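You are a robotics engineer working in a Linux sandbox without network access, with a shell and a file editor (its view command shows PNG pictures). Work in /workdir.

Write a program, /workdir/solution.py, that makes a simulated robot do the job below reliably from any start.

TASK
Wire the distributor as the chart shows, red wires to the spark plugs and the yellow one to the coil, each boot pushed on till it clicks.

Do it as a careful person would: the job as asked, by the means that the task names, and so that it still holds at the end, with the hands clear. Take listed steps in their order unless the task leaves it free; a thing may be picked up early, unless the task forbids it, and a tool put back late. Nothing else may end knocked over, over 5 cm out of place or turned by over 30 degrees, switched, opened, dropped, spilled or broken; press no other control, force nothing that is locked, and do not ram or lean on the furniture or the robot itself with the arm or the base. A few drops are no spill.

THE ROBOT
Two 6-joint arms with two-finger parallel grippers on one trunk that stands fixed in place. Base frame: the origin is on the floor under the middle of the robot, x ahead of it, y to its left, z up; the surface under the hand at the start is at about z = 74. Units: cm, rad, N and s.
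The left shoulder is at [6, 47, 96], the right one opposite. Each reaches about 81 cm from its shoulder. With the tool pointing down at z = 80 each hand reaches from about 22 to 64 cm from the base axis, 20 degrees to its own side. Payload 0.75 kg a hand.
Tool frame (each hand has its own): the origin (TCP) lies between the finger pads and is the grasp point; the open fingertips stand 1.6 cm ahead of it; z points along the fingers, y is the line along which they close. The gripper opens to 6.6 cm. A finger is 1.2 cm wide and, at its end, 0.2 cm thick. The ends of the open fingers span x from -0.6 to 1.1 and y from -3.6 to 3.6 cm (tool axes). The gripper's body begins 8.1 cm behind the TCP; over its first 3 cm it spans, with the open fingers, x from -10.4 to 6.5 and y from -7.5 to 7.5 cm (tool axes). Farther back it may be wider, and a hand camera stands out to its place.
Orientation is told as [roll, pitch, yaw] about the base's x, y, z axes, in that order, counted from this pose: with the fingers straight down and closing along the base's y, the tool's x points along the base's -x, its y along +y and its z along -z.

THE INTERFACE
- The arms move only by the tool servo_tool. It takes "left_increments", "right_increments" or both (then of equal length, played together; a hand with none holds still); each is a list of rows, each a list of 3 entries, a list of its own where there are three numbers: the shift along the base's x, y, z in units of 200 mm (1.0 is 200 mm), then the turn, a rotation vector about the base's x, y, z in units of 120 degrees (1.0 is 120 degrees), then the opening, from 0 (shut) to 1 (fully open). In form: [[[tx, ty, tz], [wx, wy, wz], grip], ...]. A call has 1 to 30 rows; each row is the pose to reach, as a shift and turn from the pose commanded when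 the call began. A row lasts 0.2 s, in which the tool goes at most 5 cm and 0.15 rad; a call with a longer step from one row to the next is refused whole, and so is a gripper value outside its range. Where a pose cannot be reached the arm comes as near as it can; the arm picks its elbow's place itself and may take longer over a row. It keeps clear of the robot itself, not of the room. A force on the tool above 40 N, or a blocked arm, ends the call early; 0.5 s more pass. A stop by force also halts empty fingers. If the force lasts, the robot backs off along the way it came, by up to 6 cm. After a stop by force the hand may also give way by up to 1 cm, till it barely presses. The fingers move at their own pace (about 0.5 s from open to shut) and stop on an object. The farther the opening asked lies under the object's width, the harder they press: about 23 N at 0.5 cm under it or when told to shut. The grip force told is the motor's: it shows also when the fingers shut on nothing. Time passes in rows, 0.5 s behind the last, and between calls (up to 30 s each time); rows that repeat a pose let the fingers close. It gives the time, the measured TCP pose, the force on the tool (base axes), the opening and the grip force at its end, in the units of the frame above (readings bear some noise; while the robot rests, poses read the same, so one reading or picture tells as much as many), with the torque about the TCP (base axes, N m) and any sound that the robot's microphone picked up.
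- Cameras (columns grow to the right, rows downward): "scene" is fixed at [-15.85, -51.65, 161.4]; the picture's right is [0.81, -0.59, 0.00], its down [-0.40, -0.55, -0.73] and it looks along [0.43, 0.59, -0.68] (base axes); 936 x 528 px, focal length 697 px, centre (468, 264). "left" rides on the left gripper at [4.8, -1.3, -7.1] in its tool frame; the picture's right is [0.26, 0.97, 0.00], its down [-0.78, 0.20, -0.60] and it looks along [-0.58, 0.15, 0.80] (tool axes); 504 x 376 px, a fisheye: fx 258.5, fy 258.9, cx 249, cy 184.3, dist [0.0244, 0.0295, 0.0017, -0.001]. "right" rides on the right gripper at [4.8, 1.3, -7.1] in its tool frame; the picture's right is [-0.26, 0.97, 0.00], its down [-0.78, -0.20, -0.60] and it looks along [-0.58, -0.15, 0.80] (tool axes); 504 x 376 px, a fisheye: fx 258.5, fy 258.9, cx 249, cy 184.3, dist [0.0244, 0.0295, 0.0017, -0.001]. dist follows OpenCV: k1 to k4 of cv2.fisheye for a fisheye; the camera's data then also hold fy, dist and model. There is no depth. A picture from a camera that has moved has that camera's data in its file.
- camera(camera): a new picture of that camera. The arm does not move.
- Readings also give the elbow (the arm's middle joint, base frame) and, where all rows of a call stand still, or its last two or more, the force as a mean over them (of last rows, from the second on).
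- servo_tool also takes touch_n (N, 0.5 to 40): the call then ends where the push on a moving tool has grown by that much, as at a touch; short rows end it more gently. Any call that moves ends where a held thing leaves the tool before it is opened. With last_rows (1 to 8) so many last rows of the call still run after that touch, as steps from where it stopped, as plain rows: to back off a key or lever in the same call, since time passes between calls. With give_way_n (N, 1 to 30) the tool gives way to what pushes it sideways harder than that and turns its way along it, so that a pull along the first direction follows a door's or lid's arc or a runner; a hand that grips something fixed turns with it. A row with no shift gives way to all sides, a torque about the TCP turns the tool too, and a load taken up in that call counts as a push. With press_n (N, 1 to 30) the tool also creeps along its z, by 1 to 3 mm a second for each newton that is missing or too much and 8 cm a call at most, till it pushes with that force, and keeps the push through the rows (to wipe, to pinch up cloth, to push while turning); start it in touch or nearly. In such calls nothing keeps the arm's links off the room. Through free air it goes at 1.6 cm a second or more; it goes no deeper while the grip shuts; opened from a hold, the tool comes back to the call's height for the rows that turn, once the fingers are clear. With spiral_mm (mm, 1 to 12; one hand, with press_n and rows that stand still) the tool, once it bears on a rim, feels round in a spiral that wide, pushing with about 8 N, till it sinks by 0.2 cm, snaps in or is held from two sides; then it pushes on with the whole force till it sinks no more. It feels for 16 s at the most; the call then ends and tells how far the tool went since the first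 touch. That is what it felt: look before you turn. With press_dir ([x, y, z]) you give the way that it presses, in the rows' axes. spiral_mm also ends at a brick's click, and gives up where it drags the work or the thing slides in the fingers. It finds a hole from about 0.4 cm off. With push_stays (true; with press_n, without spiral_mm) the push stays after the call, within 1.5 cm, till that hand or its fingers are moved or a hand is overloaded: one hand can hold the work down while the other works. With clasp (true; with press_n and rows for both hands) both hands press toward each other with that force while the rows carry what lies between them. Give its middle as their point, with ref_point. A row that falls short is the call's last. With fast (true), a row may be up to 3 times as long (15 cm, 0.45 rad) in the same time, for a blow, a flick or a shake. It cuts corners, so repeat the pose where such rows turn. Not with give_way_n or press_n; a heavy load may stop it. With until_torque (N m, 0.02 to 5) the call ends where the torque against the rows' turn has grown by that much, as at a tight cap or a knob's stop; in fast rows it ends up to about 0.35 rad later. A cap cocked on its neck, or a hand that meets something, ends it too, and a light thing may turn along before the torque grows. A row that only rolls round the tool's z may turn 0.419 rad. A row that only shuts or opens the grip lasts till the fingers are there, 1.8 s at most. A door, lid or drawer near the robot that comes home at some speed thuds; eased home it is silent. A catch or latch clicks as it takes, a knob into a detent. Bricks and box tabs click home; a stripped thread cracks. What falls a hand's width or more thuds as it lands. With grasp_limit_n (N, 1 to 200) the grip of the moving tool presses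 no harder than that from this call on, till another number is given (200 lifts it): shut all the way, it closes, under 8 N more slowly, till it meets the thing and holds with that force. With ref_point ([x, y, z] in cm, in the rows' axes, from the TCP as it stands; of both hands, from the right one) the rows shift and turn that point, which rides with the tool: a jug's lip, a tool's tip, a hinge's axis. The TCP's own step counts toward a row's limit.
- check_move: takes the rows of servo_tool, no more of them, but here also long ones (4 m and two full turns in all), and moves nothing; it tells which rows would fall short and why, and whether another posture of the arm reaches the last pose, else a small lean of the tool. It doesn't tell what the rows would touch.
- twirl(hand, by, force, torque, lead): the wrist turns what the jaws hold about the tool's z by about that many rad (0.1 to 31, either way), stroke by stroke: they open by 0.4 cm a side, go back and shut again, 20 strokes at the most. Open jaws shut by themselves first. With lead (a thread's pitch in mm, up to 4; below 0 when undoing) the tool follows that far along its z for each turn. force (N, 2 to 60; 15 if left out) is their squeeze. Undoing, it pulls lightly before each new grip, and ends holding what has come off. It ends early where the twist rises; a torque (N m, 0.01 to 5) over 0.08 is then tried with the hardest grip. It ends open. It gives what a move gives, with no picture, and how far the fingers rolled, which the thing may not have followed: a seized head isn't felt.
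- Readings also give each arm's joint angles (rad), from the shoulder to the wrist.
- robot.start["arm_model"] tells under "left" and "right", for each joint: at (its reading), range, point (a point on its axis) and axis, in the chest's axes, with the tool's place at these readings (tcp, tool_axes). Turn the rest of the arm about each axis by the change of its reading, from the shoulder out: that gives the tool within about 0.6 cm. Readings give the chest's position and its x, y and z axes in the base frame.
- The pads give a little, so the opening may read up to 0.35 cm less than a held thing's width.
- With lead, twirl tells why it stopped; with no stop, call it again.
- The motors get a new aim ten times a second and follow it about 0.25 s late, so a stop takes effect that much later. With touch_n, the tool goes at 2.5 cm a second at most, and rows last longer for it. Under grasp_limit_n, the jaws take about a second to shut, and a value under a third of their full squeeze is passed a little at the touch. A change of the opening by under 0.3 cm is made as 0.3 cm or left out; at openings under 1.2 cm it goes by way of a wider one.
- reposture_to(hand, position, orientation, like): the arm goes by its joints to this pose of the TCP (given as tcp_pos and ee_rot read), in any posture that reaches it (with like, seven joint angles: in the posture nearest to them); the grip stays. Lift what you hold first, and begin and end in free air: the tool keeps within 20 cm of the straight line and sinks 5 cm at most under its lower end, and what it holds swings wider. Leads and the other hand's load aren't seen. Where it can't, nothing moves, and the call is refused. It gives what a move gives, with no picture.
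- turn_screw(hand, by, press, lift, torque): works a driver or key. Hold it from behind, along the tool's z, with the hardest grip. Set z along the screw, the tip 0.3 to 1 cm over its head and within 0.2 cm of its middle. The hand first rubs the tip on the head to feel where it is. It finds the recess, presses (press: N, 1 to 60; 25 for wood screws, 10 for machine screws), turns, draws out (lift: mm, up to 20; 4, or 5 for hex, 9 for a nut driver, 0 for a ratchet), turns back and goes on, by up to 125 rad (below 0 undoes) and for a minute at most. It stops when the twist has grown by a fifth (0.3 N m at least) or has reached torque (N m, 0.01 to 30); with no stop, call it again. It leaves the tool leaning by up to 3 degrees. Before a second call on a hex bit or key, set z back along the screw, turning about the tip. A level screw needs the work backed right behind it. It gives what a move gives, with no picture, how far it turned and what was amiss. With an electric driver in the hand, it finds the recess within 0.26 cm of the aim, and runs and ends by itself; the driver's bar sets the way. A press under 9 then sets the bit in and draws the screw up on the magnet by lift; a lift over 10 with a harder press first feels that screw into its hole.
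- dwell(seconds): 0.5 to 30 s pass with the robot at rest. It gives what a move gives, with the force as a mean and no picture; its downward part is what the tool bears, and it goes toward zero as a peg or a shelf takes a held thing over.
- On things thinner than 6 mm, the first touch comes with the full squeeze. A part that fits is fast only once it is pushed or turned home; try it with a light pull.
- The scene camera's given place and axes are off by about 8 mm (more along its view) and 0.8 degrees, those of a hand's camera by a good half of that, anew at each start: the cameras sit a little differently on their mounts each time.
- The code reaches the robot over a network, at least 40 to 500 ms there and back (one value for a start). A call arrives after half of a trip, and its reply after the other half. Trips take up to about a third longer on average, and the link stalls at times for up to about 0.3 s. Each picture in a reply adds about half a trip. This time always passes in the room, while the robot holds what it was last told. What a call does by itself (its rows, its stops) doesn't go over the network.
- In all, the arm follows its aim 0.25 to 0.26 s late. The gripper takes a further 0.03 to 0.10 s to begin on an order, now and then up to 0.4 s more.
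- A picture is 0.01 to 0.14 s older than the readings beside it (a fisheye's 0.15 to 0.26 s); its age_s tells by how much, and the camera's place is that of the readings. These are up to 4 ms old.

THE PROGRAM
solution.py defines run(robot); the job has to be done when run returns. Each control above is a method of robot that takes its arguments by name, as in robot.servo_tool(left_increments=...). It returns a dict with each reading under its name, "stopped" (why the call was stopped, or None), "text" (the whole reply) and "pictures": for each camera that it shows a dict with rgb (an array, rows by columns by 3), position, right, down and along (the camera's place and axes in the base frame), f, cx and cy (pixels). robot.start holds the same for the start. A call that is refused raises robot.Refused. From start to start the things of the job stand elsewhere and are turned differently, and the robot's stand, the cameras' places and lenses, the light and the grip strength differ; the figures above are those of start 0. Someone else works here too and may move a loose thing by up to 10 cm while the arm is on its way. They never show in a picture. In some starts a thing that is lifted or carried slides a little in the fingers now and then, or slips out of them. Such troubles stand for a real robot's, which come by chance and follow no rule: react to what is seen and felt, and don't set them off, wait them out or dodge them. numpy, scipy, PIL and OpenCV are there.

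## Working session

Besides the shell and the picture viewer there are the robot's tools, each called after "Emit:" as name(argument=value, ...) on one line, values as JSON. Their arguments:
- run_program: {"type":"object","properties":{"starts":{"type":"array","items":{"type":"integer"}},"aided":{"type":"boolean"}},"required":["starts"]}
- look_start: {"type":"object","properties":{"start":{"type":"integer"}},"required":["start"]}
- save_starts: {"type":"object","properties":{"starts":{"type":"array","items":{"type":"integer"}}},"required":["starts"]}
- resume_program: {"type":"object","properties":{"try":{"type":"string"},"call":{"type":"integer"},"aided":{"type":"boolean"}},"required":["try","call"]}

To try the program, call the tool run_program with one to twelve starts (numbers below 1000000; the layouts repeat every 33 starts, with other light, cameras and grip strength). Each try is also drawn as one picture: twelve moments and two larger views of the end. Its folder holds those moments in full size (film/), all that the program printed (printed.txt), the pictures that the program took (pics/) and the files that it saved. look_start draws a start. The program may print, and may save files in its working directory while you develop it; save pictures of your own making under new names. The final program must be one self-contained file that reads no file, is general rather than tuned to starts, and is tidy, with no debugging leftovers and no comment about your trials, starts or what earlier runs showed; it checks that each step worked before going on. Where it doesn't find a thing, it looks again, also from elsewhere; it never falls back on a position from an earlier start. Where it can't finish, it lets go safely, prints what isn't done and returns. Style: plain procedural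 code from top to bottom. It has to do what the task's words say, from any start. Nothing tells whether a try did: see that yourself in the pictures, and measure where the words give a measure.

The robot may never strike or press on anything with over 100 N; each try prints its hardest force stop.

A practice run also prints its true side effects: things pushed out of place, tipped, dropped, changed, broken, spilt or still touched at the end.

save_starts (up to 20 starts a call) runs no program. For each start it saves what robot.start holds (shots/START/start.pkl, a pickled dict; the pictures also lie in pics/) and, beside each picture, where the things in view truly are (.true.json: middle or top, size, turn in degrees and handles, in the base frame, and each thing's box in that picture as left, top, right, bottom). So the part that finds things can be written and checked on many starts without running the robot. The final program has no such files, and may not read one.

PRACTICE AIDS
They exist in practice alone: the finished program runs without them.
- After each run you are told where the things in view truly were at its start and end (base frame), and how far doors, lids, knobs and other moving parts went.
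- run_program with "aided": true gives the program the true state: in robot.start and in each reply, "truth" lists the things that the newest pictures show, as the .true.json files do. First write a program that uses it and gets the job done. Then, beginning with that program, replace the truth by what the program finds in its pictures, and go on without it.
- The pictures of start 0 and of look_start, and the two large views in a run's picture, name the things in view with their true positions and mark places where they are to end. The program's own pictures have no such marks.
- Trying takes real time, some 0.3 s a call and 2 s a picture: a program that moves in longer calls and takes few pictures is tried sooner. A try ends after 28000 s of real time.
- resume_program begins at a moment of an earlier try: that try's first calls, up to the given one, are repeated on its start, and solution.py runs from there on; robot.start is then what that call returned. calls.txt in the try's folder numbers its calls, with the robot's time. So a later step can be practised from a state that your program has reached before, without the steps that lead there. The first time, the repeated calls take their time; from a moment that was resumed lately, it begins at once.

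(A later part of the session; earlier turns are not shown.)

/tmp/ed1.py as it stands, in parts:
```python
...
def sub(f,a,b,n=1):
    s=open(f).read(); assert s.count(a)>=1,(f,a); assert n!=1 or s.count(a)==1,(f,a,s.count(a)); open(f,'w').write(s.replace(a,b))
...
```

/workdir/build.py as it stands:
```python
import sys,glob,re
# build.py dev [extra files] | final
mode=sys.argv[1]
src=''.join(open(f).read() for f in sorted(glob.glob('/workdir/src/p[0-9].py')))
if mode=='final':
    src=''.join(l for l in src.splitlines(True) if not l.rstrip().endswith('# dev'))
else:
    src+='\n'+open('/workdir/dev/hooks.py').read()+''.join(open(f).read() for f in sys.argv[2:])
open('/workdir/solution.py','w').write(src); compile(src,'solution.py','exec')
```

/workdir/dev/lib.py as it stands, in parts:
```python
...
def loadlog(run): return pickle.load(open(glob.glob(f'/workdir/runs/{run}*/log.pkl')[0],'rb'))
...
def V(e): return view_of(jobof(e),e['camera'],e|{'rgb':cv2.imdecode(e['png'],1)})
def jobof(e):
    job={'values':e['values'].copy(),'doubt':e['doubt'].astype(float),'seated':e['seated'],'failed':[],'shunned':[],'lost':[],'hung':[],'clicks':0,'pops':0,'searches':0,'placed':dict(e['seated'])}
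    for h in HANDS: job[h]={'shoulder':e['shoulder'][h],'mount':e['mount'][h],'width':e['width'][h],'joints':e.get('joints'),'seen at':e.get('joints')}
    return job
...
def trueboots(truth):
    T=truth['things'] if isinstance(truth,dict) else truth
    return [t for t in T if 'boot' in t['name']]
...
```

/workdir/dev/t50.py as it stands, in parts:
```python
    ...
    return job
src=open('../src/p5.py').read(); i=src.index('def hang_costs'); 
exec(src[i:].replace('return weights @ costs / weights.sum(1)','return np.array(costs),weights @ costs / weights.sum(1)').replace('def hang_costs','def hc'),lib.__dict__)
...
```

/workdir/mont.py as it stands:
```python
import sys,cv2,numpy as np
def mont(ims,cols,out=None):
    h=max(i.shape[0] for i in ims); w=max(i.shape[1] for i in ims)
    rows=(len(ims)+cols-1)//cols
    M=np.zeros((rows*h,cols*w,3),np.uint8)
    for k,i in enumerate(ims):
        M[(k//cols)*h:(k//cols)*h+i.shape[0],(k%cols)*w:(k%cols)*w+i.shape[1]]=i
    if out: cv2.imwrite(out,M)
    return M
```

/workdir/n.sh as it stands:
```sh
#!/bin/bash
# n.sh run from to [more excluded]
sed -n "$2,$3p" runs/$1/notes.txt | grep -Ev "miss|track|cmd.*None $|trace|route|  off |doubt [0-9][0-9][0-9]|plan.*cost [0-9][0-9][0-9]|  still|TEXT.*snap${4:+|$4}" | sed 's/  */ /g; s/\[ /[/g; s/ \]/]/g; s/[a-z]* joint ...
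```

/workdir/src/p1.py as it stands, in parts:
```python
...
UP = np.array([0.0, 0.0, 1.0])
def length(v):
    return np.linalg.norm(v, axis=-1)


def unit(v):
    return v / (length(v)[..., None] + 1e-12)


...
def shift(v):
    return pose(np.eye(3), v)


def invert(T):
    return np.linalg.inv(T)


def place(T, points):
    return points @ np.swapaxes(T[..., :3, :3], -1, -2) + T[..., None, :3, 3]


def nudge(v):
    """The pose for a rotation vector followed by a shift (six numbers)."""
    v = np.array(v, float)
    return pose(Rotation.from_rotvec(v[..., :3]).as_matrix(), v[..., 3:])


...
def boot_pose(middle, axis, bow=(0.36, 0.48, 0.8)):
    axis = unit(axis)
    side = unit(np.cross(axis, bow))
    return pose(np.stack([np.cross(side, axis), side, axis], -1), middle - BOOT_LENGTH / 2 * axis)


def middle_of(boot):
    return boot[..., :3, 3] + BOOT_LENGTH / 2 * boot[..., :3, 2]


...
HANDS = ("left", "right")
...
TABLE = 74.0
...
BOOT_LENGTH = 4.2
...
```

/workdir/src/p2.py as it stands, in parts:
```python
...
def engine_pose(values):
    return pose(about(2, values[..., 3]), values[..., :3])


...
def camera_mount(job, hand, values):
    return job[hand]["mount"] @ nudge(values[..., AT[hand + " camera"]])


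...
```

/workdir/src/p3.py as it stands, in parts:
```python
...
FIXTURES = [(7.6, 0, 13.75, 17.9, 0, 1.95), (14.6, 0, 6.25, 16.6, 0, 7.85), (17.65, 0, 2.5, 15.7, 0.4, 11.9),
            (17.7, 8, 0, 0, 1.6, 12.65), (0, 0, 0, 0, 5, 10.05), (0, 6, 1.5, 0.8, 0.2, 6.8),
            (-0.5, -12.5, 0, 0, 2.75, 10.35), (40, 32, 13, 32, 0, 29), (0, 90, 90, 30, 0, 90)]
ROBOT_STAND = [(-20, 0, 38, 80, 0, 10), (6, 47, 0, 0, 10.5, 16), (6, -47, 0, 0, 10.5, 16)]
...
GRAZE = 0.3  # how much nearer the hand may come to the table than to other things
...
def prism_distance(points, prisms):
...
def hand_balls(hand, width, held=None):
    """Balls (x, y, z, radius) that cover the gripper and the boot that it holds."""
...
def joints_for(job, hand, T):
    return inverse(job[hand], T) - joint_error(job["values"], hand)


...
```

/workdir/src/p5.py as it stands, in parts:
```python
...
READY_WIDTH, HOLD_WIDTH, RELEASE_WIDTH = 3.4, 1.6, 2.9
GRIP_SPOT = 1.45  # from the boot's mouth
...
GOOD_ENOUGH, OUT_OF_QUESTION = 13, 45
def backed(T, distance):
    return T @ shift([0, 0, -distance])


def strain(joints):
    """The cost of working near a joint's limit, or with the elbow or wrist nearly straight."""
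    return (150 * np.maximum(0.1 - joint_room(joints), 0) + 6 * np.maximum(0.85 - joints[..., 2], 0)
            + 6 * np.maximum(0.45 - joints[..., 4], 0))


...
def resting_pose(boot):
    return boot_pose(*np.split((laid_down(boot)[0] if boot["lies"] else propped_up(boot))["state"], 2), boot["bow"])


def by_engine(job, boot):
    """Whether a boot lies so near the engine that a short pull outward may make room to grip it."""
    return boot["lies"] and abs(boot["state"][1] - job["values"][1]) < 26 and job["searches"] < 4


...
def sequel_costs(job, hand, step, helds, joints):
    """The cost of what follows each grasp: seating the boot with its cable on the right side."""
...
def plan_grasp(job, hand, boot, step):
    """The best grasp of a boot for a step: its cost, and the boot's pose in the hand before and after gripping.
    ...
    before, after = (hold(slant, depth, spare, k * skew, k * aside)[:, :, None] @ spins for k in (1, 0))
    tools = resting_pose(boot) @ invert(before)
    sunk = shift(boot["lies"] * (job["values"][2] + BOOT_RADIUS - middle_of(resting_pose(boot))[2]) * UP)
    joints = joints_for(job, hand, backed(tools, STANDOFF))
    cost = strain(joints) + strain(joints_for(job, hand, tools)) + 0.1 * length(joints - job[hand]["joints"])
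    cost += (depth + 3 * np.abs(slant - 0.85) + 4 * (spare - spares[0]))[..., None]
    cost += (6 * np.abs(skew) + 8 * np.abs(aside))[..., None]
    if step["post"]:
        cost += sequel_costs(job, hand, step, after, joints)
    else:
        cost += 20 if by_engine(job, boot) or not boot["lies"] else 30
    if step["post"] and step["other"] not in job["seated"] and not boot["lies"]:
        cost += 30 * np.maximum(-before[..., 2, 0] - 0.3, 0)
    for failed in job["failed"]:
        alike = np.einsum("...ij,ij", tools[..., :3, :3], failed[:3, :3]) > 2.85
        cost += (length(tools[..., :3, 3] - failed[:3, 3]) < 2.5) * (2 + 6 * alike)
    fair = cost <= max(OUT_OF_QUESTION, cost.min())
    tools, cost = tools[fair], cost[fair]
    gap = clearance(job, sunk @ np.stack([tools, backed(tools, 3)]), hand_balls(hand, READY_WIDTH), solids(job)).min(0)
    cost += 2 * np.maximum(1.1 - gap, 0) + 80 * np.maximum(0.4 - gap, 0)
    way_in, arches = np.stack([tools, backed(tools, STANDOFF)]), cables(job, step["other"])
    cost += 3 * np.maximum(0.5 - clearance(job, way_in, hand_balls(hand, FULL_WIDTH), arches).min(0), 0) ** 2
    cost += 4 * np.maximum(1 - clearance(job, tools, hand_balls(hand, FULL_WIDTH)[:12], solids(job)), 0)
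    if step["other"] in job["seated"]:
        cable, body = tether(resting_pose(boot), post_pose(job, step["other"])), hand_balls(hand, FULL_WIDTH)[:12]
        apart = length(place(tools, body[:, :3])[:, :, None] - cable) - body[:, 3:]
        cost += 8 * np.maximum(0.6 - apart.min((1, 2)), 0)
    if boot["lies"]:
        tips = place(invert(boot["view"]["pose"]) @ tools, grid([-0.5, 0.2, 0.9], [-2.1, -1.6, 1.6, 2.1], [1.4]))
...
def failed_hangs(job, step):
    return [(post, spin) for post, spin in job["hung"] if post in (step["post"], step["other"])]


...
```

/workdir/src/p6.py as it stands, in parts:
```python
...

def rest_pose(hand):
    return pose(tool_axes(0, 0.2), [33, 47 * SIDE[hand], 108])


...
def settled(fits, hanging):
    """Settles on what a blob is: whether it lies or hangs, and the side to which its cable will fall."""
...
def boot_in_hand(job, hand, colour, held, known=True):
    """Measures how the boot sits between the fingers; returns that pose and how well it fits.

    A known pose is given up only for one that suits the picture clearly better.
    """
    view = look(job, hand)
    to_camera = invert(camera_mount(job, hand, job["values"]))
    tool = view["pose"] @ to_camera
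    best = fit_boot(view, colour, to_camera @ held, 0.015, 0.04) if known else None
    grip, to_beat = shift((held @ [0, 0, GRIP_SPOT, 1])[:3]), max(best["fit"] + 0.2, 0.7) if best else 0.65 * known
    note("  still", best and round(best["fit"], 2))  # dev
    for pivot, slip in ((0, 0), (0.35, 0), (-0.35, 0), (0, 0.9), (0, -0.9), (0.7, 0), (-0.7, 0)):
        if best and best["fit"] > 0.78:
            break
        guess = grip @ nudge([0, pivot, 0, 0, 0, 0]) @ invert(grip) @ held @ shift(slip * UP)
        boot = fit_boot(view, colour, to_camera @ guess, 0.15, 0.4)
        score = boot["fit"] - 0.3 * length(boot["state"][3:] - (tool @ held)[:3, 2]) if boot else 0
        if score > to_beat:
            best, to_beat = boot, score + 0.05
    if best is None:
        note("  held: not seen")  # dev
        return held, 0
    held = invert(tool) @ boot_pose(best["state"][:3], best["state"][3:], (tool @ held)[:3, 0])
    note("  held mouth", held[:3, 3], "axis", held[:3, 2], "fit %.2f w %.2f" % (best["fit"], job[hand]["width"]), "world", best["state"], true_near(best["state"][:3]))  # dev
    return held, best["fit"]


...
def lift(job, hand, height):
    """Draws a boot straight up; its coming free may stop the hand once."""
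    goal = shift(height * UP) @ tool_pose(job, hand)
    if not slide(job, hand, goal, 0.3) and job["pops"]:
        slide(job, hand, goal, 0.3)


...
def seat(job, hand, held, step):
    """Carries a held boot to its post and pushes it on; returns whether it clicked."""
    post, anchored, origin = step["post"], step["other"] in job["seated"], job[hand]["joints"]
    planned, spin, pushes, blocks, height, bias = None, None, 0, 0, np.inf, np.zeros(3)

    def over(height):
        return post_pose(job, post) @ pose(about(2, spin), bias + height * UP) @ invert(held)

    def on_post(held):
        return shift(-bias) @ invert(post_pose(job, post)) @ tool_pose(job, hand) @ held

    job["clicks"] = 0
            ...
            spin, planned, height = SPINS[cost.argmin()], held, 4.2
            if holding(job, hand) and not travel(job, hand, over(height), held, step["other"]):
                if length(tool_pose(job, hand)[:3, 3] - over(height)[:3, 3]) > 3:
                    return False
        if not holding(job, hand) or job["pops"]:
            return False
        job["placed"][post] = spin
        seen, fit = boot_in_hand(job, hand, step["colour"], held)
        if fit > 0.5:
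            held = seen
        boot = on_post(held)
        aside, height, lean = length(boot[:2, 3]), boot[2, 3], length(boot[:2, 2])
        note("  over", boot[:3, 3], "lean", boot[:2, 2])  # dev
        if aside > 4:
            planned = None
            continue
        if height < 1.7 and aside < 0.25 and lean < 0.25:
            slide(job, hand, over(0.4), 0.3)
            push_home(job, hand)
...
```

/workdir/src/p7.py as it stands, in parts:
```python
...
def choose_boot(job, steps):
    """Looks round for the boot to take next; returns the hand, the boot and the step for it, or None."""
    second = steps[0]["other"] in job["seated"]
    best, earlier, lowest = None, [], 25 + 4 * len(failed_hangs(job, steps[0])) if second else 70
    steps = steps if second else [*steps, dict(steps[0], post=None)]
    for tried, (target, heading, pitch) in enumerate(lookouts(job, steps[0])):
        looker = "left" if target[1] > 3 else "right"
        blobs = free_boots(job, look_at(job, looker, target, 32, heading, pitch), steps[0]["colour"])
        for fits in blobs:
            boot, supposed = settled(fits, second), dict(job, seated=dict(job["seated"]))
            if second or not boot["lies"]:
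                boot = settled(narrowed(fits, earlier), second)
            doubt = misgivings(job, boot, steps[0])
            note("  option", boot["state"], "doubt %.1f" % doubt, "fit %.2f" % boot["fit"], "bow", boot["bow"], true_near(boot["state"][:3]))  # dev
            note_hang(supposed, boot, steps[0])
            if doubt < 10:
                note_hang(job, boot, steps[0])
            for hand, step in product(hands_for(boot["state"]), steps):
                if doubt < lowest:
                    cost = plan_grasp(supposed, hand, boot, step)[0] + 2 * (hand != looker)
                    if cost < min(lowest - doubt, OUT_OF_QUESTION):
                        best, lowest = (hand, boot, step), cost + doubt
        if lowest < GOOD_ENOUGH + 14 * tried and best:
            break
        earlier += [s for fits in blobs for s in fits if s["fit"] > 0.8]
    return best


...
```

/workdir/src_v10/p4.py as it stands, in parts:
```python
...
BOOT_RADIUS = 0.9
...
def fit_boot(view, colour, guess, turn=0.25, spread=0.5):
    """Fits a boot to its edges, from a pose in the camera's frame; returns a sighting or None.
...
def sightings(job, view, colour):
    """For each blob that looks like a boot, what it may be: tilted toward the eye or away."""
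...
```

```bash
cd /workdir && cat > dev/t70.py <<'EOF'
exec(open('/workdir/dev/lib.py').read())
L=loadlog('039_start350')
hand='right'; colour='red'
axis=unit(np.array([-0.84,-0.09,-0.53])); mouth=np.array([2.29,0.18,1.64])
held=boot_pose(mouth+axis*BOOT_LENGTH/2,axis,np.array([0,1.,0]))
for e in L:
    if e['call'] not in (112,114,116): continue
    job=jobof(e); view=V(e); view['pose']=e['pose']
    to_camera=invert(camera_mount(job,hand,job['values'])); tool=view['pose']@to_camera
    grip=shift((held@[0,0,GRIP_SPOT,1])[:3])
    print(e['call'])
    for pivot,slip in ((0,0),(.35,0),(-.35,0),(.7,0),(-.7,0),(1.05,0),(-1.05,0),(1.4,0),(-1.4,0)):
        guess=grip@nudge([0,pivot,0,0,0,0])@invert(grip)@held@shift(slip*UP)
        b=fit_boot(view,colour,to_camera@guess,0.15,0.4)
        if b:
            h=invert(tool)@boot_pose(b['state'][:3],b['state'][3:])
            print('  ',pivot,'fit %.2f'%b['fit'],'score %.2f'%(b['fit']-0.3*length(b['state'][3:]-(tool@held)[:3,2])),h[:3,3],h[:3,2],b['state'])
        else: print('  ',pivot,None)
    print([ (t['centre'],t['tilt'],t['yaw']) for t in trueboots(e['truth'])])
EOF
python dev/t70.py; W=200 ./n.sh 035_start324 1005 1060
```

```text
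112
   0 None
   0.35 None
   -0.35 None
   0.7 fit 0.87 score 0.61 [ 2.25 -0.18 -0.03] [-0.94  0.08  0.33] [47.77 -1.71 89.93 -0.27  0.74  0.61]
   -0.7 fit 0.41 score 0.19 [ 1.41 -0.29  2.44] [-0.28  0.11 -0.95] [47.93 -2.17 89.59 -0.06 -0.68  0.73]
   1.05 fit 0.69 score 0.41 [ 2.23 -0.16 -0.07] [-0.92  0.05  0.38] [47.8  -1.65 89.88 -0.25  0.78  0.57]
   -1.05 None
   1.4 fit 0.58 score 0.22 [ 2.11 -0.15 -0.12] [-0.76  0.02  0.65] [47.83 -1.32 89.43 -0.22  0.93  0.3 ]
   -1.4 fit 0.45 score 0.05 [0.71 0.08 2.06] [ 0.43 -0.02 -0.9 ] [48.01 -2.81 89.04  0.19 -0.98  0.11]
[([39.1, 12.7, 87.0], 5, 100.0), ([47.7, 6.0, 85.5], 1, -81.0), ([26.9, 40.5, 74.9], 90, -89.0), ([56.7, 41.2, 74.9], 90, -89.0), ([29.4, 51.3, 74.9], 90, -100.0), ([58.7, 45.9, 74.9], 90, -100.0), ([26.0, 9.8, 76.2], 32, -82.0), ([47.7, -1.8, 89.9], 55, -175.0), ([28.4, -16.7, 74.9], 90, -97.0), ([58.0, -20.5, 74.9], 90, -97.0)]
114
   0 None
   0.35 fit 0.48 score 0.32 [ 2.3  -0.26  1.08] [-0.99  0.1  -0.06] [47.66 -1.41 88.12 -0.26  0.44  0.86]
   -0.35 None
   0.7 fit 0.82 score 0.55 [ 2.24 -0.15 -0.08] [-0.93  0.05  0.36] [47.7  -1.68 88.21 -0.24  0.77  0.59]
   -0.7 fit 0.50 score 0.27 [ 1.42 -0.32  2.68] [-0.25  0.11 -0.96] [47.84 -2.01 87.7  -0.05 -0.7   0.71]
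   1.05 fit 0.74 score 0.47 [ 2.23 -0.16 -0.07] [-0.93  0.05  0.36] [47.69 -1.66 88.2  -0.25  0.77  0.58]
   -1.05 fit 0.40 score 0.11 [ 1.38 -0.29  2.39] [-0.01  0.09 -1.  ] [47.97 -2.54 87.5   0.01 -0.85  0.53]
   1.4 fit 0.57 score 0.19 [ 2.1  -0.15 -0.11] [-0.7   0.01  0.72] [47.76 -1.24 87.53 -0.2   0.96  0.2 ]
   -1.4 fit 0.50 score 0.10 [0.71 0.11 2.09] [ 0.43 -0.03 -0.9 ] [47.89 -2.78 87.34  0.2  -0.97  0.12]
[([39.1, 12.7, 87.0], 5, 100.0), ([47.7, 6.0, 85.5], 1, -81.0), ([26.9, 40.5, 74.9], 90, -89.0), ([56.7, 41.2, 74.9], 90, -89.0), ([29.4, 51.3, 74.9], 90, -100.0), ([58.7, 45.9, 74.9], 90, -100.0), ([25.3, 10.9, 76.2], 35, -86.0), ([47.6, -1.8, 88.2], 55, -175.0), ([28.4, -16.7, 74.9], 90, -97.0), ([58.0, -20.5, 74.9], 90, -97.0)]
116
   0 None
   0.35 None
   -0.35 None
   0.7 fit 0.45 score 0.20 [ 2.18 -0.18  0.39] [-0.96 -0.02  0.29] [47.76 -1.38 86.65 -0.17  0.74  0.65]
   -0.7 None
   1.05 fit 0.81 score 0.54 [ 2.24 -0.16 -0.08] [-0.93  0.06  0.36] [47.64 -1.74 86.71 -0.25  0.77  0.58]
   -1.05 fit 0.43 score 0.13 [ 1.26 -0.26  2.32] [ 0.03  0.08 -1.  ] [47.91 -2.65 86.09  0.03 -0.87  0.5 ]
   1.4 fit 0.72 score 0.38 [ 2.12 -0.15 -0.12] [-0.81  0.03  0.58] [47.66 -1.45 86.39 -0.23  0.9   0.38]
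   -1.4 fit 0.57 score 0.17 [0.71 0.13 2.03] [ 0.43 -0.04 -0.9 ] [47.82 -2.9  85.87  0.21 -0.97  0.12]
[([39.1, 12.7, 87.0], 5, 100.0), ([47.7, 6.0, 85.5], 1, -81.0), ([26.9, 40.5, 74.9], 90, -89.0), ([56.7, 41.2, 74.9], 90, -89.0), ([29.4, 51.3, 74.9], 90, -100.0), ([58.7, 45.9, 74.9], 90, -100.0), ([24.7, 11.8, 76.1], 40, -90.0), ([47.5, -1.8, 86.7], 55, -175.0), ([28.4, -16.7, 74.9], 90, -97.0), ([58.0, -20.5, 74.9], 90, -97.0)]
 push [0.02 0.03 -0.23] [6.7, -2.5, 20.0] TRUE [47.6, 21.4, 86.0] y-33 t18
 push [0.05 0. -0.35] [11.7, -3.2, 23.3] TRUE [47.6, 21.4, 86.0] y-33 t19
 push [0.05 0.01 -0.36] [-1.7, -0.4, 22.6] TRUE [47.6, 21.4, 85.9] y-33 t19
 push [0.05 0.02 -0.38] [-4.6, 0.2, 24.9] TRUE [47.6, 21.4, 85.9] y-33 t18
 push [0.05 0.07 -0.69] [9.8, -3.3, 26.1] TRUE [47.7, 21.5, 85.9] y-33 t18
 push [0.02 0.11 -1.12] [4.3, -3.1, 25.7] TRUE [47.7, 21.5, 85.9] y-37 t16
 push [0.02 0.12 -1.14] [-1.4, -2.5, 26.5] TRUE [47.7, 21.5, 85.9] y-37 t16
 held: not seen
 stuck [0.03 -0.1 -0.29] bias [0. 0. 0.]
 seat plug 1 spin 180 cost 0.5
 held: not seen
 over [0.06 0.13 3.92] lean [0. -0.]
 held mouth [1.01 0.04 2.02] axis [-0.54 -0.06 -0.84] fit 0.87 w 1.60 world [47.34 21.9 88.8 0.03 -0.06 1.] TRUE [47.7, 21.7, 88.7] y-37 t16
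 over [0.01 0.02 3.33] lean [0.03 -0.06]
 seat plug 1 spin 180 cost 1.9
 held mouth [1.03 0.05 2.04] axis [-0.54 -0.06 -0.84] fit 0.55 w 1.60 world [47.25 22.05 89.61 0. 0. 1.] TRUE [47.6, 21.8, 89.6] y-38 t13
 over [-0.03 0.04 4.14] lean [0. 0.]
 held mouth [1.03 0.05 2.01] axis [-0.54 -0.05 -0.84] fit 0.81 w 1.60 world [47.33 22.05 88.18 -0.01 -0. 1.] TRUE [47.7, 21.8, 88.1] y-38 t13
 over [0.07 0.04 2.71] lean [-0.01 -0.]
 held mouth [1.02 0.04 2.02] axis [-0.54 -0.05 -0.84] fit 0.71 w 1.60 world [47.23 21.95 86.82 -0. 0.01 1.] TRUE [47.6, 21.7, 86.8] y-38 t13
 over [-0.04 -0.08 1.34] lean [-0. 0.01]
```

```bash
cd /workdir && cat > /tmp/e1.py <<'EOF'
exec(open('/tmp/ed1.py').read())
sub('src/p6.py','if best else 0.65 * known','if best else 0.5 * known')
sub('src/p6.py','for pivot, slip in ((0, 0), (0.35, 0), (-0.35, 0), (0, 0.9), (0, -0.9), (0.7, 0), (-0.7, 0)):','for pivot, slip in SLIPS:')
sub('src/p6.py','''actions

def rest_pose''','''actions

# How a boot may have pivoted between the fingers, or slid along itself.
SLIPS = [(0, 0), (0.35, 0), (-0.35, 0), (0, 0.9), (0, -0.9), (0.7, 0), (-0.7, 0), (1.05, 0), (-1.05, 0)]


def rest_pose''')
sub('src/p6.py','planned, spin, pushes, blocks, height, bias = None, None, 0, 0, np.inf, np.zeros(3)','planned, spin, pushes, blocks, unseen, height, bias = None, None, 0, 0, 0, np.inf, np.zeros(3)')
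sub('src/p6.py','''        if fit > 0.5:
            held = seen
''','''        held, unseen = seen if fit > 0.5 else held, 0 if fit else unseen + 1
        if unseen == 2:
            lift(job, hand, 3)
            return False
''')
EOF
python /tmp/e1.py; grep -n "SLIPS" src/*.py
cat > dev/t71.py <<'EOF'
exec(open('/workdir/dev/lib.py').read())
import sys
run,call,hand=sys.argv[1],int(sys.argv[2]),sys.argv[3]
L=loadlog(run)
e=[e for e in L if e['call']>=call and e['camera']!='scene']
for e in e[:int(sys.argv[4])]:
    job=jobof(e); view=V(e); view['pose']=e['pose']
    for h in HANDS: job[h]['joints']=e['aim'][h]
    for fits in sightings(job,view,'red'):
        boot=settled(fits,False)
        if not boot['lies']: continue
        print(e['call'],e['camera'],boot['state'],'engine frame',place(invert(engine_pose(job['values'])),boot['state'][None,:3]))
        step={'colour':'red','post':None,'other':'plug 1','side':'left'}
        c,b,a=plan_grasp(job,hand,boot,step)
        tools=resting_pose(boot)@invert(b)
        balls=hand_balls(hand,READY_WIDTH)
        sunk=shift((job["values"][2] + BOOT_RADIUS - middle_of(resting_pose(boot))[2]) * UP)
        P=place(sunk@tools,balls[:,:3]); loc=place(invert(engine_pose(job['values'])),P)
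        print('  table',(P[:,2]-job['values'][2]+GRAZE-balls[:,3]).min().round(2),'stand',[(prism_distance(P-TABLE*UP,[p])-balls[:,3]).min().round(2) for p in ROBOT_STAND],'fix',[(prism_distance(loc,[p])-balls[:,3]).min().round(2) for p in FIXTURES])
        print('  strain',strain(joints_for(job,hand,tools)),strain(joints_for(job,hand,backed(tools,6))),joints_for(job,hand,tools))
EOF
python dev/t71.py 039_start350 326 left 4; ./st.sh 038
```

```text
src/p6.py:6:SLIPS = [(0, 0), (0.35, 0), (-0.35, 0), (0, 0.9), (0, -0.9), (0.7, 0), (-0.7, 0), (1.05, 0), (-1.05, 0)]
src/p6.py:106:    for pivot, slip in SLIPS:
332 left [23.91 14.9  74.53  0.62 -0.78 -0.08] engine frame [[-12.65   4.89   0.54]]
  plan left [23.91 14.9  74.53  0.62 -0.78 -0.08] cost 63.4 slant 85 depth 1.0 skew -27 aside 0.0 roll 310 gap 0.04
  table 0.04 stand [np.float64(1.24), np.float64(17.73), np.float64(47.05)] fix [np.float64(2.88), np.float64(9.49), np.float64(15.81), np.float64(17.19), np.float64(0.14), np.float64(0.47), np.float64(7.84), np.float64(28.06), np.float64(45.55)]
  strain 0.0 0.0 [-0.89  0.51  2.02 -0.46  0.76  0.87]
332 P3 T3 T4!lost[s@252] aside aside T4 P4 K!lost[s@771] K[FF@872] (C?)[@973] reK[p@1082] (C-)[@1159] (C?)[@1207] reC!lost[pt@1320] (C-)[@1359] (C-)[@1414] (C-)[@1473] (C?)[@1530] (C?)[@1574] T2!lost[s@1631] P2 T2 (T1?)[@1892] (T1?)[@1979] (T1?)[@2064] (T1?)[@2135] (T1?)[@2220] (T1?)[@2299] | 792
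333 P3 T3 T4 P4!lost[s@335] P4 K C!lost[s@595] re(C?)[@679] (C?)[@704] reK[ps6@785] (C-)[@915] (C?)[@962] reC!lost[ps@1038] reC[FF@1122] K T2 P2 T1 P1 | 650
334 T3 P3 T4![p@223] (T3?)[@311] reP3!lost[ps@428] T3 P3 P4![FFptR@687] T3!lost[s@767] reT3!lost[sss9@857] reT3[ss9@1023] P4 T4 K C T2 P2 (T1-)[@1728] (T1?)[@1814] (T1?)[@1920] (T1-)[@2035] (T1?)[@2115] (T1?)[@2205] (T1?)[@2308] (T1?)[@2399] | 807
336 T3 P3 (T4-)[@239] T4!lost[s@288] aside T4 P4 K!lost[s@724] K C T2!lost[s@1015] P2 T2 (T1?)[@1306] (T1?)[@1392] (T1?)[@1491] (T1?)[@1573] (T1?)[@1671] (T1?)[@1757] | 566
337 P3!lost[s@61] P3![FFt10@173] P3 (T3?)[@437] reP3[p@547] T3!lost[s@626] reT3[s14@714] T4!lost[s@882] T4 P4 K C aside P2 T2 (T1?)[@1655] (T1?)[@1754] (T1?)[@1847] (T1?)[@1926] (T1?)[@2028] (T1?)[@2117] | 716
338 T3!lost[s@55] T3 P3 T4!lost[s@335] (T4-)[@438] (T4-)[@511] (T4-)[@560] down P4 T4 K!lost[s@949] (C-)[@1036] (C-)[@1088] (C-)[@1114] (C-)[@1172] down C K T2!lost[@1536] T2 P2 (T1-)[@1732] (T1-)[@1788] (T1-)[@1830] (T1-)[@1869] (T1?)[@1916] (T1?)[@1985] (T1?)[@2050] (T1-)[@2102] (T1?)[@2174] (T1?)[@2241] | 740
```

```bash
cd /workdir && cat rs.sh dev/resume.py resume.json; cat dev/x_loose.py
```

```text
#!/bin/bash
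# rs.sh run call code [extra files]
python -c "import json,sys; json.dump([sys.argv[1],int(sys.argv[2]),sys.argv[3]],open('/workdir/resume.json','w'))" "$1" "$2" "$3"
shift 3; python build.py dev dev/resume.py "$@"
def resumed(robot):
    import json
    name,call,code=json.load(open('/workdir/resume.json'))
    e=[e for e in pickle.load(open('/workdir/runs/%s/log.pkl'%name,'rb')) if e['call']<=call][-1]
    CALLS[0]=call
    r=robot.dwell(seconds=0.5)
    job={'robot':robot,'values':e['values'].copy(),'doubt':e['doubt'].astype(float),'seated':dict(e['seated']),'pops':0,'failed':[],'shunned':[],'lost':[]}
    for h in HANDS:
        j=SENSE[h]*np.array(r[h+'_joint angles'])[JOINTS]
        arm={'shoulder':e['shoulder'][h],'mount':e['mount'][h],'joints':j,'seen at':j,'width':r[h+'_width']}
        arm['grip']=0 if 1.2<arm['width']<2 else min(1,arm['width']/FULL_WIDTH)
        arm['aim']=e['aim'][h] if 'aim' in e and e['call']==call else j-slack(arm,j).mean(0)
        job[h]=arm
    exec(code,globals(),{'job':job,'e':e})
def free_end(job,boot):
    r=job['robot'].camera(camera='scene'); T=r['truth']; T=T['things'] if isinstance(T,dict) else T
    B=[np.array(t['centre']) for t in T if 'boot' in t['name'] and 'booster' not in t['name'] and t['centre'][2]>76.5 and t['tilt']>10]
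    m=middle_of(boot); B=[b-m for b in B if length(b-m)>6]
    return '(none)' if not B else '%4.0f r%2.0f z%3.0f'%(np.degrees(heading_of(B[0])),length(B[0][:2]),B[0][2])
run=wrapped(resumed)
["023_start18", 92, "[fit_end(job,next_steps(job,WIRES[1])) for k in range(3)]"]
_push=push_home
X={'n':0}
def push_home(job,hand):
    X['n']+=1
    k=int(abs(job['robot'].start['left_tcp_pos'][0])*100)%4
    if X['n'] in (1+k,4+k,7+k):
        note('  LEFT LOOSE')
        set_grip(job,hand,RELEASE_WIDTH); return
    return _push(job,hand)
```

```bash
cd /workdir && for s in 332 334 336 337 338; do echo == $s; n=$(grep -n "=== step \['tower 1', 'plug 1'\]" runs/038_start$s/notes.txt | head -1 | cut -d: -f1); W=190 ./n.sh 038_start$s $n $((n+170)) "moved|again" | awk '/option/ && !/doubt [0-9]\.|doubt [12][0-9]\./ {next} {print}' | head -14; done
```

```text
== 332
=== step ['tower 1', 'plug 1'] call 670
 option [61.76 -14.58 75.79 -0.66 0.68 0.33] doubt 22.4 fit 0.98  TRUE [62.0, -14.4, 75.1] y-128 t83
 plan right [61.76 -14.58 75.79 -0.66 0.68 0.33] cost 65.5 slant 85 depth 1.0 skew 27 roll 310 gap 0.01
 option [63.05 -14.49 74.38 -0.71 0.62 0.33] doubt 22.4 fit 0.95  TRUE [62.0, -14.4, 75.1] y-128 t83
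 plan right [63.05 -14.49 74.38 -0.71 0.62 0.33] cost 67.0 slant 100 depth 1.0 skew -27 roll 310 gap 0.01
=== step ['tower 1', 'plug 1'] call 691
 option [60.96 -14.42 76.73 -0.66 0.69 0.3] doubt 22.4 fit 0.98  TRUE [62.0, -14.4, 75.1] y-128 t83
 plan right [60.96 -14.42 76.73 -0.66 0.69 0.3] cost 64.8 slant 85 depth 1.0 skew 27 roll 310 gap 0.01
 option [61.97 -14.7 75.39 -0.72 0.58 0.37] doubt 22.4 fit 0.99  TRUE [62.0, -14.4, 75.1] y-128 t83
 plan right [61.97 -14.7 75.39 -0.72 0.58 0.37] cost 66.8 slant 85 depth 1.0 skew 27 roll 310 gap -0.01
 option [60.94 -14.65 76.28 -0.69 0.68 0.25] doubt 22.4 fit 0.90  TRUE [62.0, -14.4, 75.1] y-128 t83
 plan right [60.94 -14.65 76.28 -0.69 0.68 0.25] cost 66.5 slant 85 depth 1.0 skew 27 roll 310 gap 0.00
== 334
=== step ['tower 1', 'plug 1'] call 653
 option [49.03 20.91 77.85 0.02 -1. -0.02] doubt 2.6 fit 0.84  TRUE [48.9, 21.0, 77.9] y25 t38
 option [49.07 20.32 77.24 0. -0.96 0.28] doubt 1.7 fit 0.85  TRUE [48.9, 21.0, 77.9] y25 t38
 option [48.67 21.53 78.58 0.21 -0.98 0.06] doubt 1.1 fit 0.87  TRUE [48.9, 21.0, 77.9] y25 t38
 option [48.11 -3.88 76.16 0.08 0.98 0.16] doubt 21.4 fit 0.95  TRUE [48.1, -4.8, 77.9] y-44 t44
 plan left [52.66 18.42 89.95 -0.57 0.32 0.76] cost 30.4 slant 47 depth 0.3 roll 280 gap 2.08
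 plan left [52.66 18.42 89.95 -0.57 0.32 0.76] cost 1.9 slant 47 depth 0.3 roll 270 gap 2.39
 plan left [52.66 18.42 89.95 -0.57 0.32 0.76] cost 21.0 slant 55 depth 0.3 roll 290 gap 1.83
 option [48.2 -3.48 76.33 0.1 0.97 0.23] doubt 21.4 fit 0.95  TRUE [48.1, -4.8, 77.9] y-44 t44
 option [48.37 -4.27 76.98 0.29 0.95 0.11] doubt 21.4 fit 0.95  TRUE [48.1, -4.8, 77.9] y-44 t44
 plan left [52.66 18.42 89.95 -0.57 0.32 0.76] cost 1.9 slant 47 depth 0.3 roll 270 gap 2.39
=== step ['tower 1', 'plug 1'] call 670
 option [48.95 21.05 77.99 0.12 -0.99 0.01] doubt 1.1 fit 0.95  TRUE [48.9, 21.0, 77.9] y25 t38
 option [48.83 21.37 78.01 -0.22 0.95 -0.24] doubt 13.4 fit 0.78  TRUE [48.9, 21.0, 77.9] y25 t38
== 336
=== step ['tower 1', 'plug 1'] call 444
 option [63.89 -14.64 74.59 -0.7 0.63 0.34] doubt 22.4 fit 0.96  TRUE [63.1, -13.9, 75.2] y-121 t81
 plan right [63.89 -14.64 74.59 -0.7 0.63 0.34] cost 69.0 slant 85 depth 1.0 aside 0.5 roll 320 gap -0.00
 option [64.16 -14.53 74.46 -0.71 0.63 0.31] doubt 22.4 fit 0.97  TRUE [63.1, -13.9, 75.2] y-121 t81
 plan right [64.16 -14.53 74.46 -0.71 0.63 0.31] cost 75.1 slant 100 depth 1.0 aside 0.5 roll 320 gap -0.05
=== step ['tower 1', 'plug 1'] call 465
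 option [63.99 -14.61 74.41 -0.65 0.74 0.17] doubt 22.4 fit 0.99  TRUE [63.1, -13.9, 75.2] y-121 t81
 plan right [63.99 -14.61 74.41 -0.65 0.74 0.17] cost 72.3 slant 85 depth 1.0 aside 0.5 roll 320 gap -0.03
 option [64.51 -14.11 73.86 -0.56 0.82 0.04] doubt 22.4 fit 1.00  TRUE [63.1, -13.9, 75.2] y-121 t81
 plan right [64.51 -14.11 73.86 -0.56 0.82 0.04] cost 74.1 slant 85 depth 1.0 skew 27 roll 310 gap -0.05
 option [64.46 -14.54 74.28 -0.7 0.65 0.28] doubt 22.4 fit 0.97  TRUE [63.1, -13.9, 75.2] y-121 t81
 plan right [64.46 -14.54 74.28 -0.7 0.65 0.28] cost 76.4 slant 100 depth 1.0 aside 0.5 roll 320 gap -0.05
== 337
=== step ['tower 1', 'plug 1'] call 595
 option [57.87 -8.93 74.02 -0.63 0.76 0.18] doubt 22.4 fit 0.99  TRUE [57.5, -9.5, 75.1] y-130 t83
 plan right [57.87 -8.93 74.02 -0.63 0.76 0.18] cost 53.9 slant 100 depth 1.0 skew -27 roll 80 gap 0.30
 plan left [38.05 12.79 83.04 0.63 -0.63 -0.17] cost 75.9 slant 85 depth 0.7 roll 10 gap 0.40
 option [58. -8.91 74.28 -0.7 0.66 0.28] doubt 22.4 fit 0.97  TRUE [57.5, -9.5, 75.1] y-130 t83
 plan right [58. -8.91 74.28 -0.7 0.66 0.28] cost 52.2 slant 100 depth 1.0 skew -27 roll 300 gap 0.28
 plan left [48.42 21.27 86.77 -0.86 -0.46 0.22] cost 82.2 slant 85 depth 1.0 roll 10 gap -0.26
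 plan left [38.01 12.8 83.02 0.63 -0.68 -0.01] cost 88.5 slant 63 depth 1.0 roll 20 gap 0.32
 plan left [38.01 12.8 83.02 0.63 -0.68 -0.01] cost 82.0 slant 70 depth 1.0 roll 20 gap 0.33
 option [57.98 -10.42 73.1 -0.62 0.78 0.11] doubt 22.6 fit 0.95  TRUE [57.5, -9.5, 75.1] y-130 t83
 plan right [57.98 -10.42 73.1 -0.62 0.78 0.11] cost 47.1 slant 70 depth 1.0 skew 27 roll 300 gap 0.19
=== step ['tower 1', 'plug 1'] call 615
 option [58.13 -9.13 73.8 -0.62 0.78 0.13] doubt 22.4 fit 0.99  TRUE [57.5, -9.5, 75.1] y-130 t83
 plan right [58.13 -9.13 73.8 -0.62 0.78 0.13] cost 54.7 slant 100 depth 1.0 skew -27 roll 80 gap 0.30
== 338
=== step ['tower 1', 'plug 1'] call 554
 option [22.28 -11.1 70.74 -0.14 0.89 -0.43] doubt 22.1 fit 0.96  TRUE [22.6, -11.4, 72.0] y-139 t54
 plan left [22.28 -11.1 70.74 -0.14 0.89 -0.43] cost 41.4 slant 55 depth 1.0 skew -14 roll 290 gap 0.40
 plan left [22.28 -11.1 70.74 -0.14 0.89 -0.43] cost 21.4 slant 63 depth 1.0 skew -14 roll 290 gap 0.43
 plan left [22.28 -11.1 70.74 -0.14 0.89 -0.43] cost 25.6 slant 55 depth 1.0 skew -14 roll 290 gap 0.40
 plan right [22.28 -11.1 70.74 -0.14 0.89 -0.43] cost 74.3 slant 55 depth 1.0 roll 280 gap 0.08
 plan right [22.28 -11.1 70.74 -0.14 0.89 -0.43] cost 25.5 slant 55 depth 1.0 skew -14 roll 290 gap 0.40
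 plan left [22.28 -11.1 70.74 -0.14 0.89 -0.43] cost 21.4 slant 63 depth 1.0 skew -14 roll 290 gap 0.43
 plan left [23.21 -11.67 72.15 0.52 0.58 0.4] cost 41.7 slant 40 depth 0.3 roll 0 gap 0.66
=== step ['tower 1', 'plug 1'] call 576
 option [22.41 -11.36 70.92 0.58 0.59 0.55] doubt 22.1 fit 0.99  TRUE [22.6, -11.4, 72.0] y-139 t54
 plan left [22.41 -11.36 70.92 0.58 0.59 0.55] cost 48.3 slant 63 depth 1.0 roll 290 gap 0.35
 plan left [22.41 -11.36 70.92 0.58 0.59 0.55] cost 25.0 slant 63 depth 1.0 roll 290 gap 0.35
 plan left [22.41 -11.36 70.92 0.58 0.59 0.55] cost 34.4 slant 55 depth 1.0 roll 290 gap 0.31
```

```bash
cd /workdir && cat > /tmp/e1.py <<'EOF'
exec(open('/tmp/ed1.py').read())
sub('src/p5.py','''        cost += sequel_costs(job, hand, step, after, joints)
    else:
        cost += 20 if by_engine(job, boot) or not boot["lies"] else 30
''','''        cost += sequel_costs(job, hand, step, after, joints)
''')
sub('src/p5.py','''    cost += 2 * np.maximum(1.1 - gap, 0) + 80 * np.maximum(0.4 - gap, 0)
    way_in''','''    cost += 2 * np.maximum(1.1 - gap, 0) + (80 if step["post"] else 55) * np.maximum(0.4 - gap, 0)
    way_in''')
sub('src/p7.py','''                if doubt < lowest:
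                    cost = plan_grasp(supposed, hand, boot, step)[0] + 2 * (hand != looker)
                    if cost < min(lowest - doubt, OUT_OF_QUESTION):
                        best, lowest = (hand, boot, step), cost + doubt
''','''                extra = doubt + (not step["post"]) * (30 if boot["lies"] and not by_engine(job, boot) else 20)
                if extra < lowest and doubt < 50:
                    cost = plan_grasp(supposed, hand, boot, step)[0] + 2 * (hand != looker)
                    if cost < min(lowest - extra, OUT_OF_QUESTION):
                        best, lowest = (hand, boot, step), cost + extra
''')
sub('src/p7.py','25 + 4 * len(failed_hangs(job, steps[0])) if second else 70','25 + 4 * len(failed_hangs(job, steps[0])) if second else 95')
sub('dev/resume.py',"'lost':[]}","'lost':[],'hung':[],'clicks':0,'searches':0,'placed':dict(e['seated'])}")
EOF
python /tmp/e1.py; for r in 029 030 031 033 035 036 039; do grep -h -B3 "^  off" runs/${r}_start*/notes.txt | grep option | awk '{for(i=1;i<=NF;i++) if($i=="doubt" && $(i+1)>30) print}' ; done | head; ./rs.sh 039_start350 326 "wire_up(job)"; ls runs | tail -3
```

```text
  option [ 33.27 -24.86  74.55   0.89   0.32  -0.31] doubt 117.2 fit 0.97 bow [ 0.2  -0.92 -0.32] TRUE [33.1, -25.4, 74.9] y-79 t90
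  option [50.   41.9  75.16 -0.99 -0.09  0.08] doubt 176.1 fit 0.98 bow [-0.1   0.95 -0.32] TRUE [50.9, 41.1, 74.9] y-85 t90
  option [50.01 49.04 72.97 -0.94  0.15 -0.29] doubt 253.3 fit 0.97 bow [ 0.11  1.09 -0.32] TRUE [49.5, 48.1, 74.9] y-96 t90
  option [34.46 -7.25 89.07 -0.2   0.88 -0.43] doubt 69.9 fit 0.65 bow [-0. -0. -1.] TRUE [31.0, -2.5, 87.9] y81 t2
  option [ 59.41 -18.88  75.53  -0.99   0.04   0.12] doubt 128.9 fit 0.99 bow [-0.09 -0.93 -0.32] TRUE [60.1, -19.1, 74.9] y-95 t90
  option [ 30.25 -16.34  75.37   0.97  -0.17   0.18] doubt 114.9 fit 0.98 bow [-0.08 -0.94 -0.32] TRUE [30.4, -16.5, 74.9] y-95 t90
  option [47.93  4.32 95.58 -0.61  0.38  0.69] doubt 43.3 fit 0.62 bow [-0. -0. -1.] TRUE [44.2, 2.7, 86.9] y27 t4
  option [ 49.58 -15.14  92.87   0.23  -0.5   -0.83] doubt 44.8 fit 0.67 bow [-0. -0. -1.] TRUE [42.7, -6.9, 85.5] y157 t3
  option [51.4  26.37 69.59 -0.89  0.26 -0.37] doubt 41.4 fit 0.63 bow [-0.26 -1.02 -0.32] TRUE [55.2, 26.8, 75.0] y-77 t88
  option [ 67.41 -22.01  70.96  -0.87   0.24  -0.43] doubt 201.5 fit 0.94 bow [-0.06 -1.23 -0.32] TRUE [63.2, -24.1, 74.9] y-93 t90
039_start348
039_start349
039_start350
```

Emit:
resume_program(try="039_start350", call=326, aided=true)

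```text
start 350: the program ran to its end; ended at 1079 s after 230 calls; force stops 2, the hardest at 40 N; side effects: none; picture: runs/040_start350/film.png
truly, at the start (base frame, cm): red plug wire middle [40.1, 35.3, 74.4]; red boot middle [25.7, 30.9, 74.9], turned -82.0 degrees; red boot middle [55.2, 34.8, 74.9], turned -82.0 degrees; red plug wire middle [41.7, 43.3, 74.4]; red boot middle [26.9, 40.5, 74.9], turned -89.0 degrees; red boot middle [56.7, 41.2, 74.9], turned -89.0 degrees; red plug wire middle [44.5, 51.0, 74.4]; red boot middle [29.4, 51.3, 74.9], turned -100.0 degrees; red boot middle [58.7, 45.9, 74.9], turned -100.0 degrees; red plug wire middle [47.4, -15.7, 74.4]; red boot middle [32.6, -12.9, 74.9], turned -91.0 degrees; red boot middle [62.4, -13.5, 74.9], turned -91.0 degrees; yellow coil wire middle [42.9, -21.0, 74.4]; yellow boot middle [28.4, -16.7, 74.9], turned -97.0 degrees; yellow boot middle [57.9, -20.5, 74.9], turned -97.0 degrees
truly, at the end (base frame, cm): red plug wire middle [43.0, 9.0, 94.5]; red boot middle [39.1, 12.7, 87.0], turned 100.0 degrees; red boot middle [47.7, 6.0, 85.5], turned -81.0 degrees; red plug wire middle [42.3, 1.4, 94.1]; red boot middle [47.7, -2.0, 85.5], turned -33.0 degrees; red boot middle [39.1, 7.4, 86.9], turned 85.0 degrees; red plug wire middle [40.8, 11.5, 93.8]; red boot middle [33.9, 7.4, 86.9], turned -66.0 degrees; red boot middle [47.7, 14.0, 85.5], turned 94.0 degrees; red plug wire middle [39.8, 19.4, 93.7]; red boot middle [47.6, 22.0, 85.7], turned 166.0 degrees; red boot middle [34.0, 12.8, 87.1], turned 50.0 degrees; yellow coil wire middle [35.8, 4.0, 96.2]; yellow boot middle [36.5, 10.0, 88.1], turned -101.0 degrees; yellow boot middle [36.0, -2.5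, 87.9], turned 102.0 degrees
```

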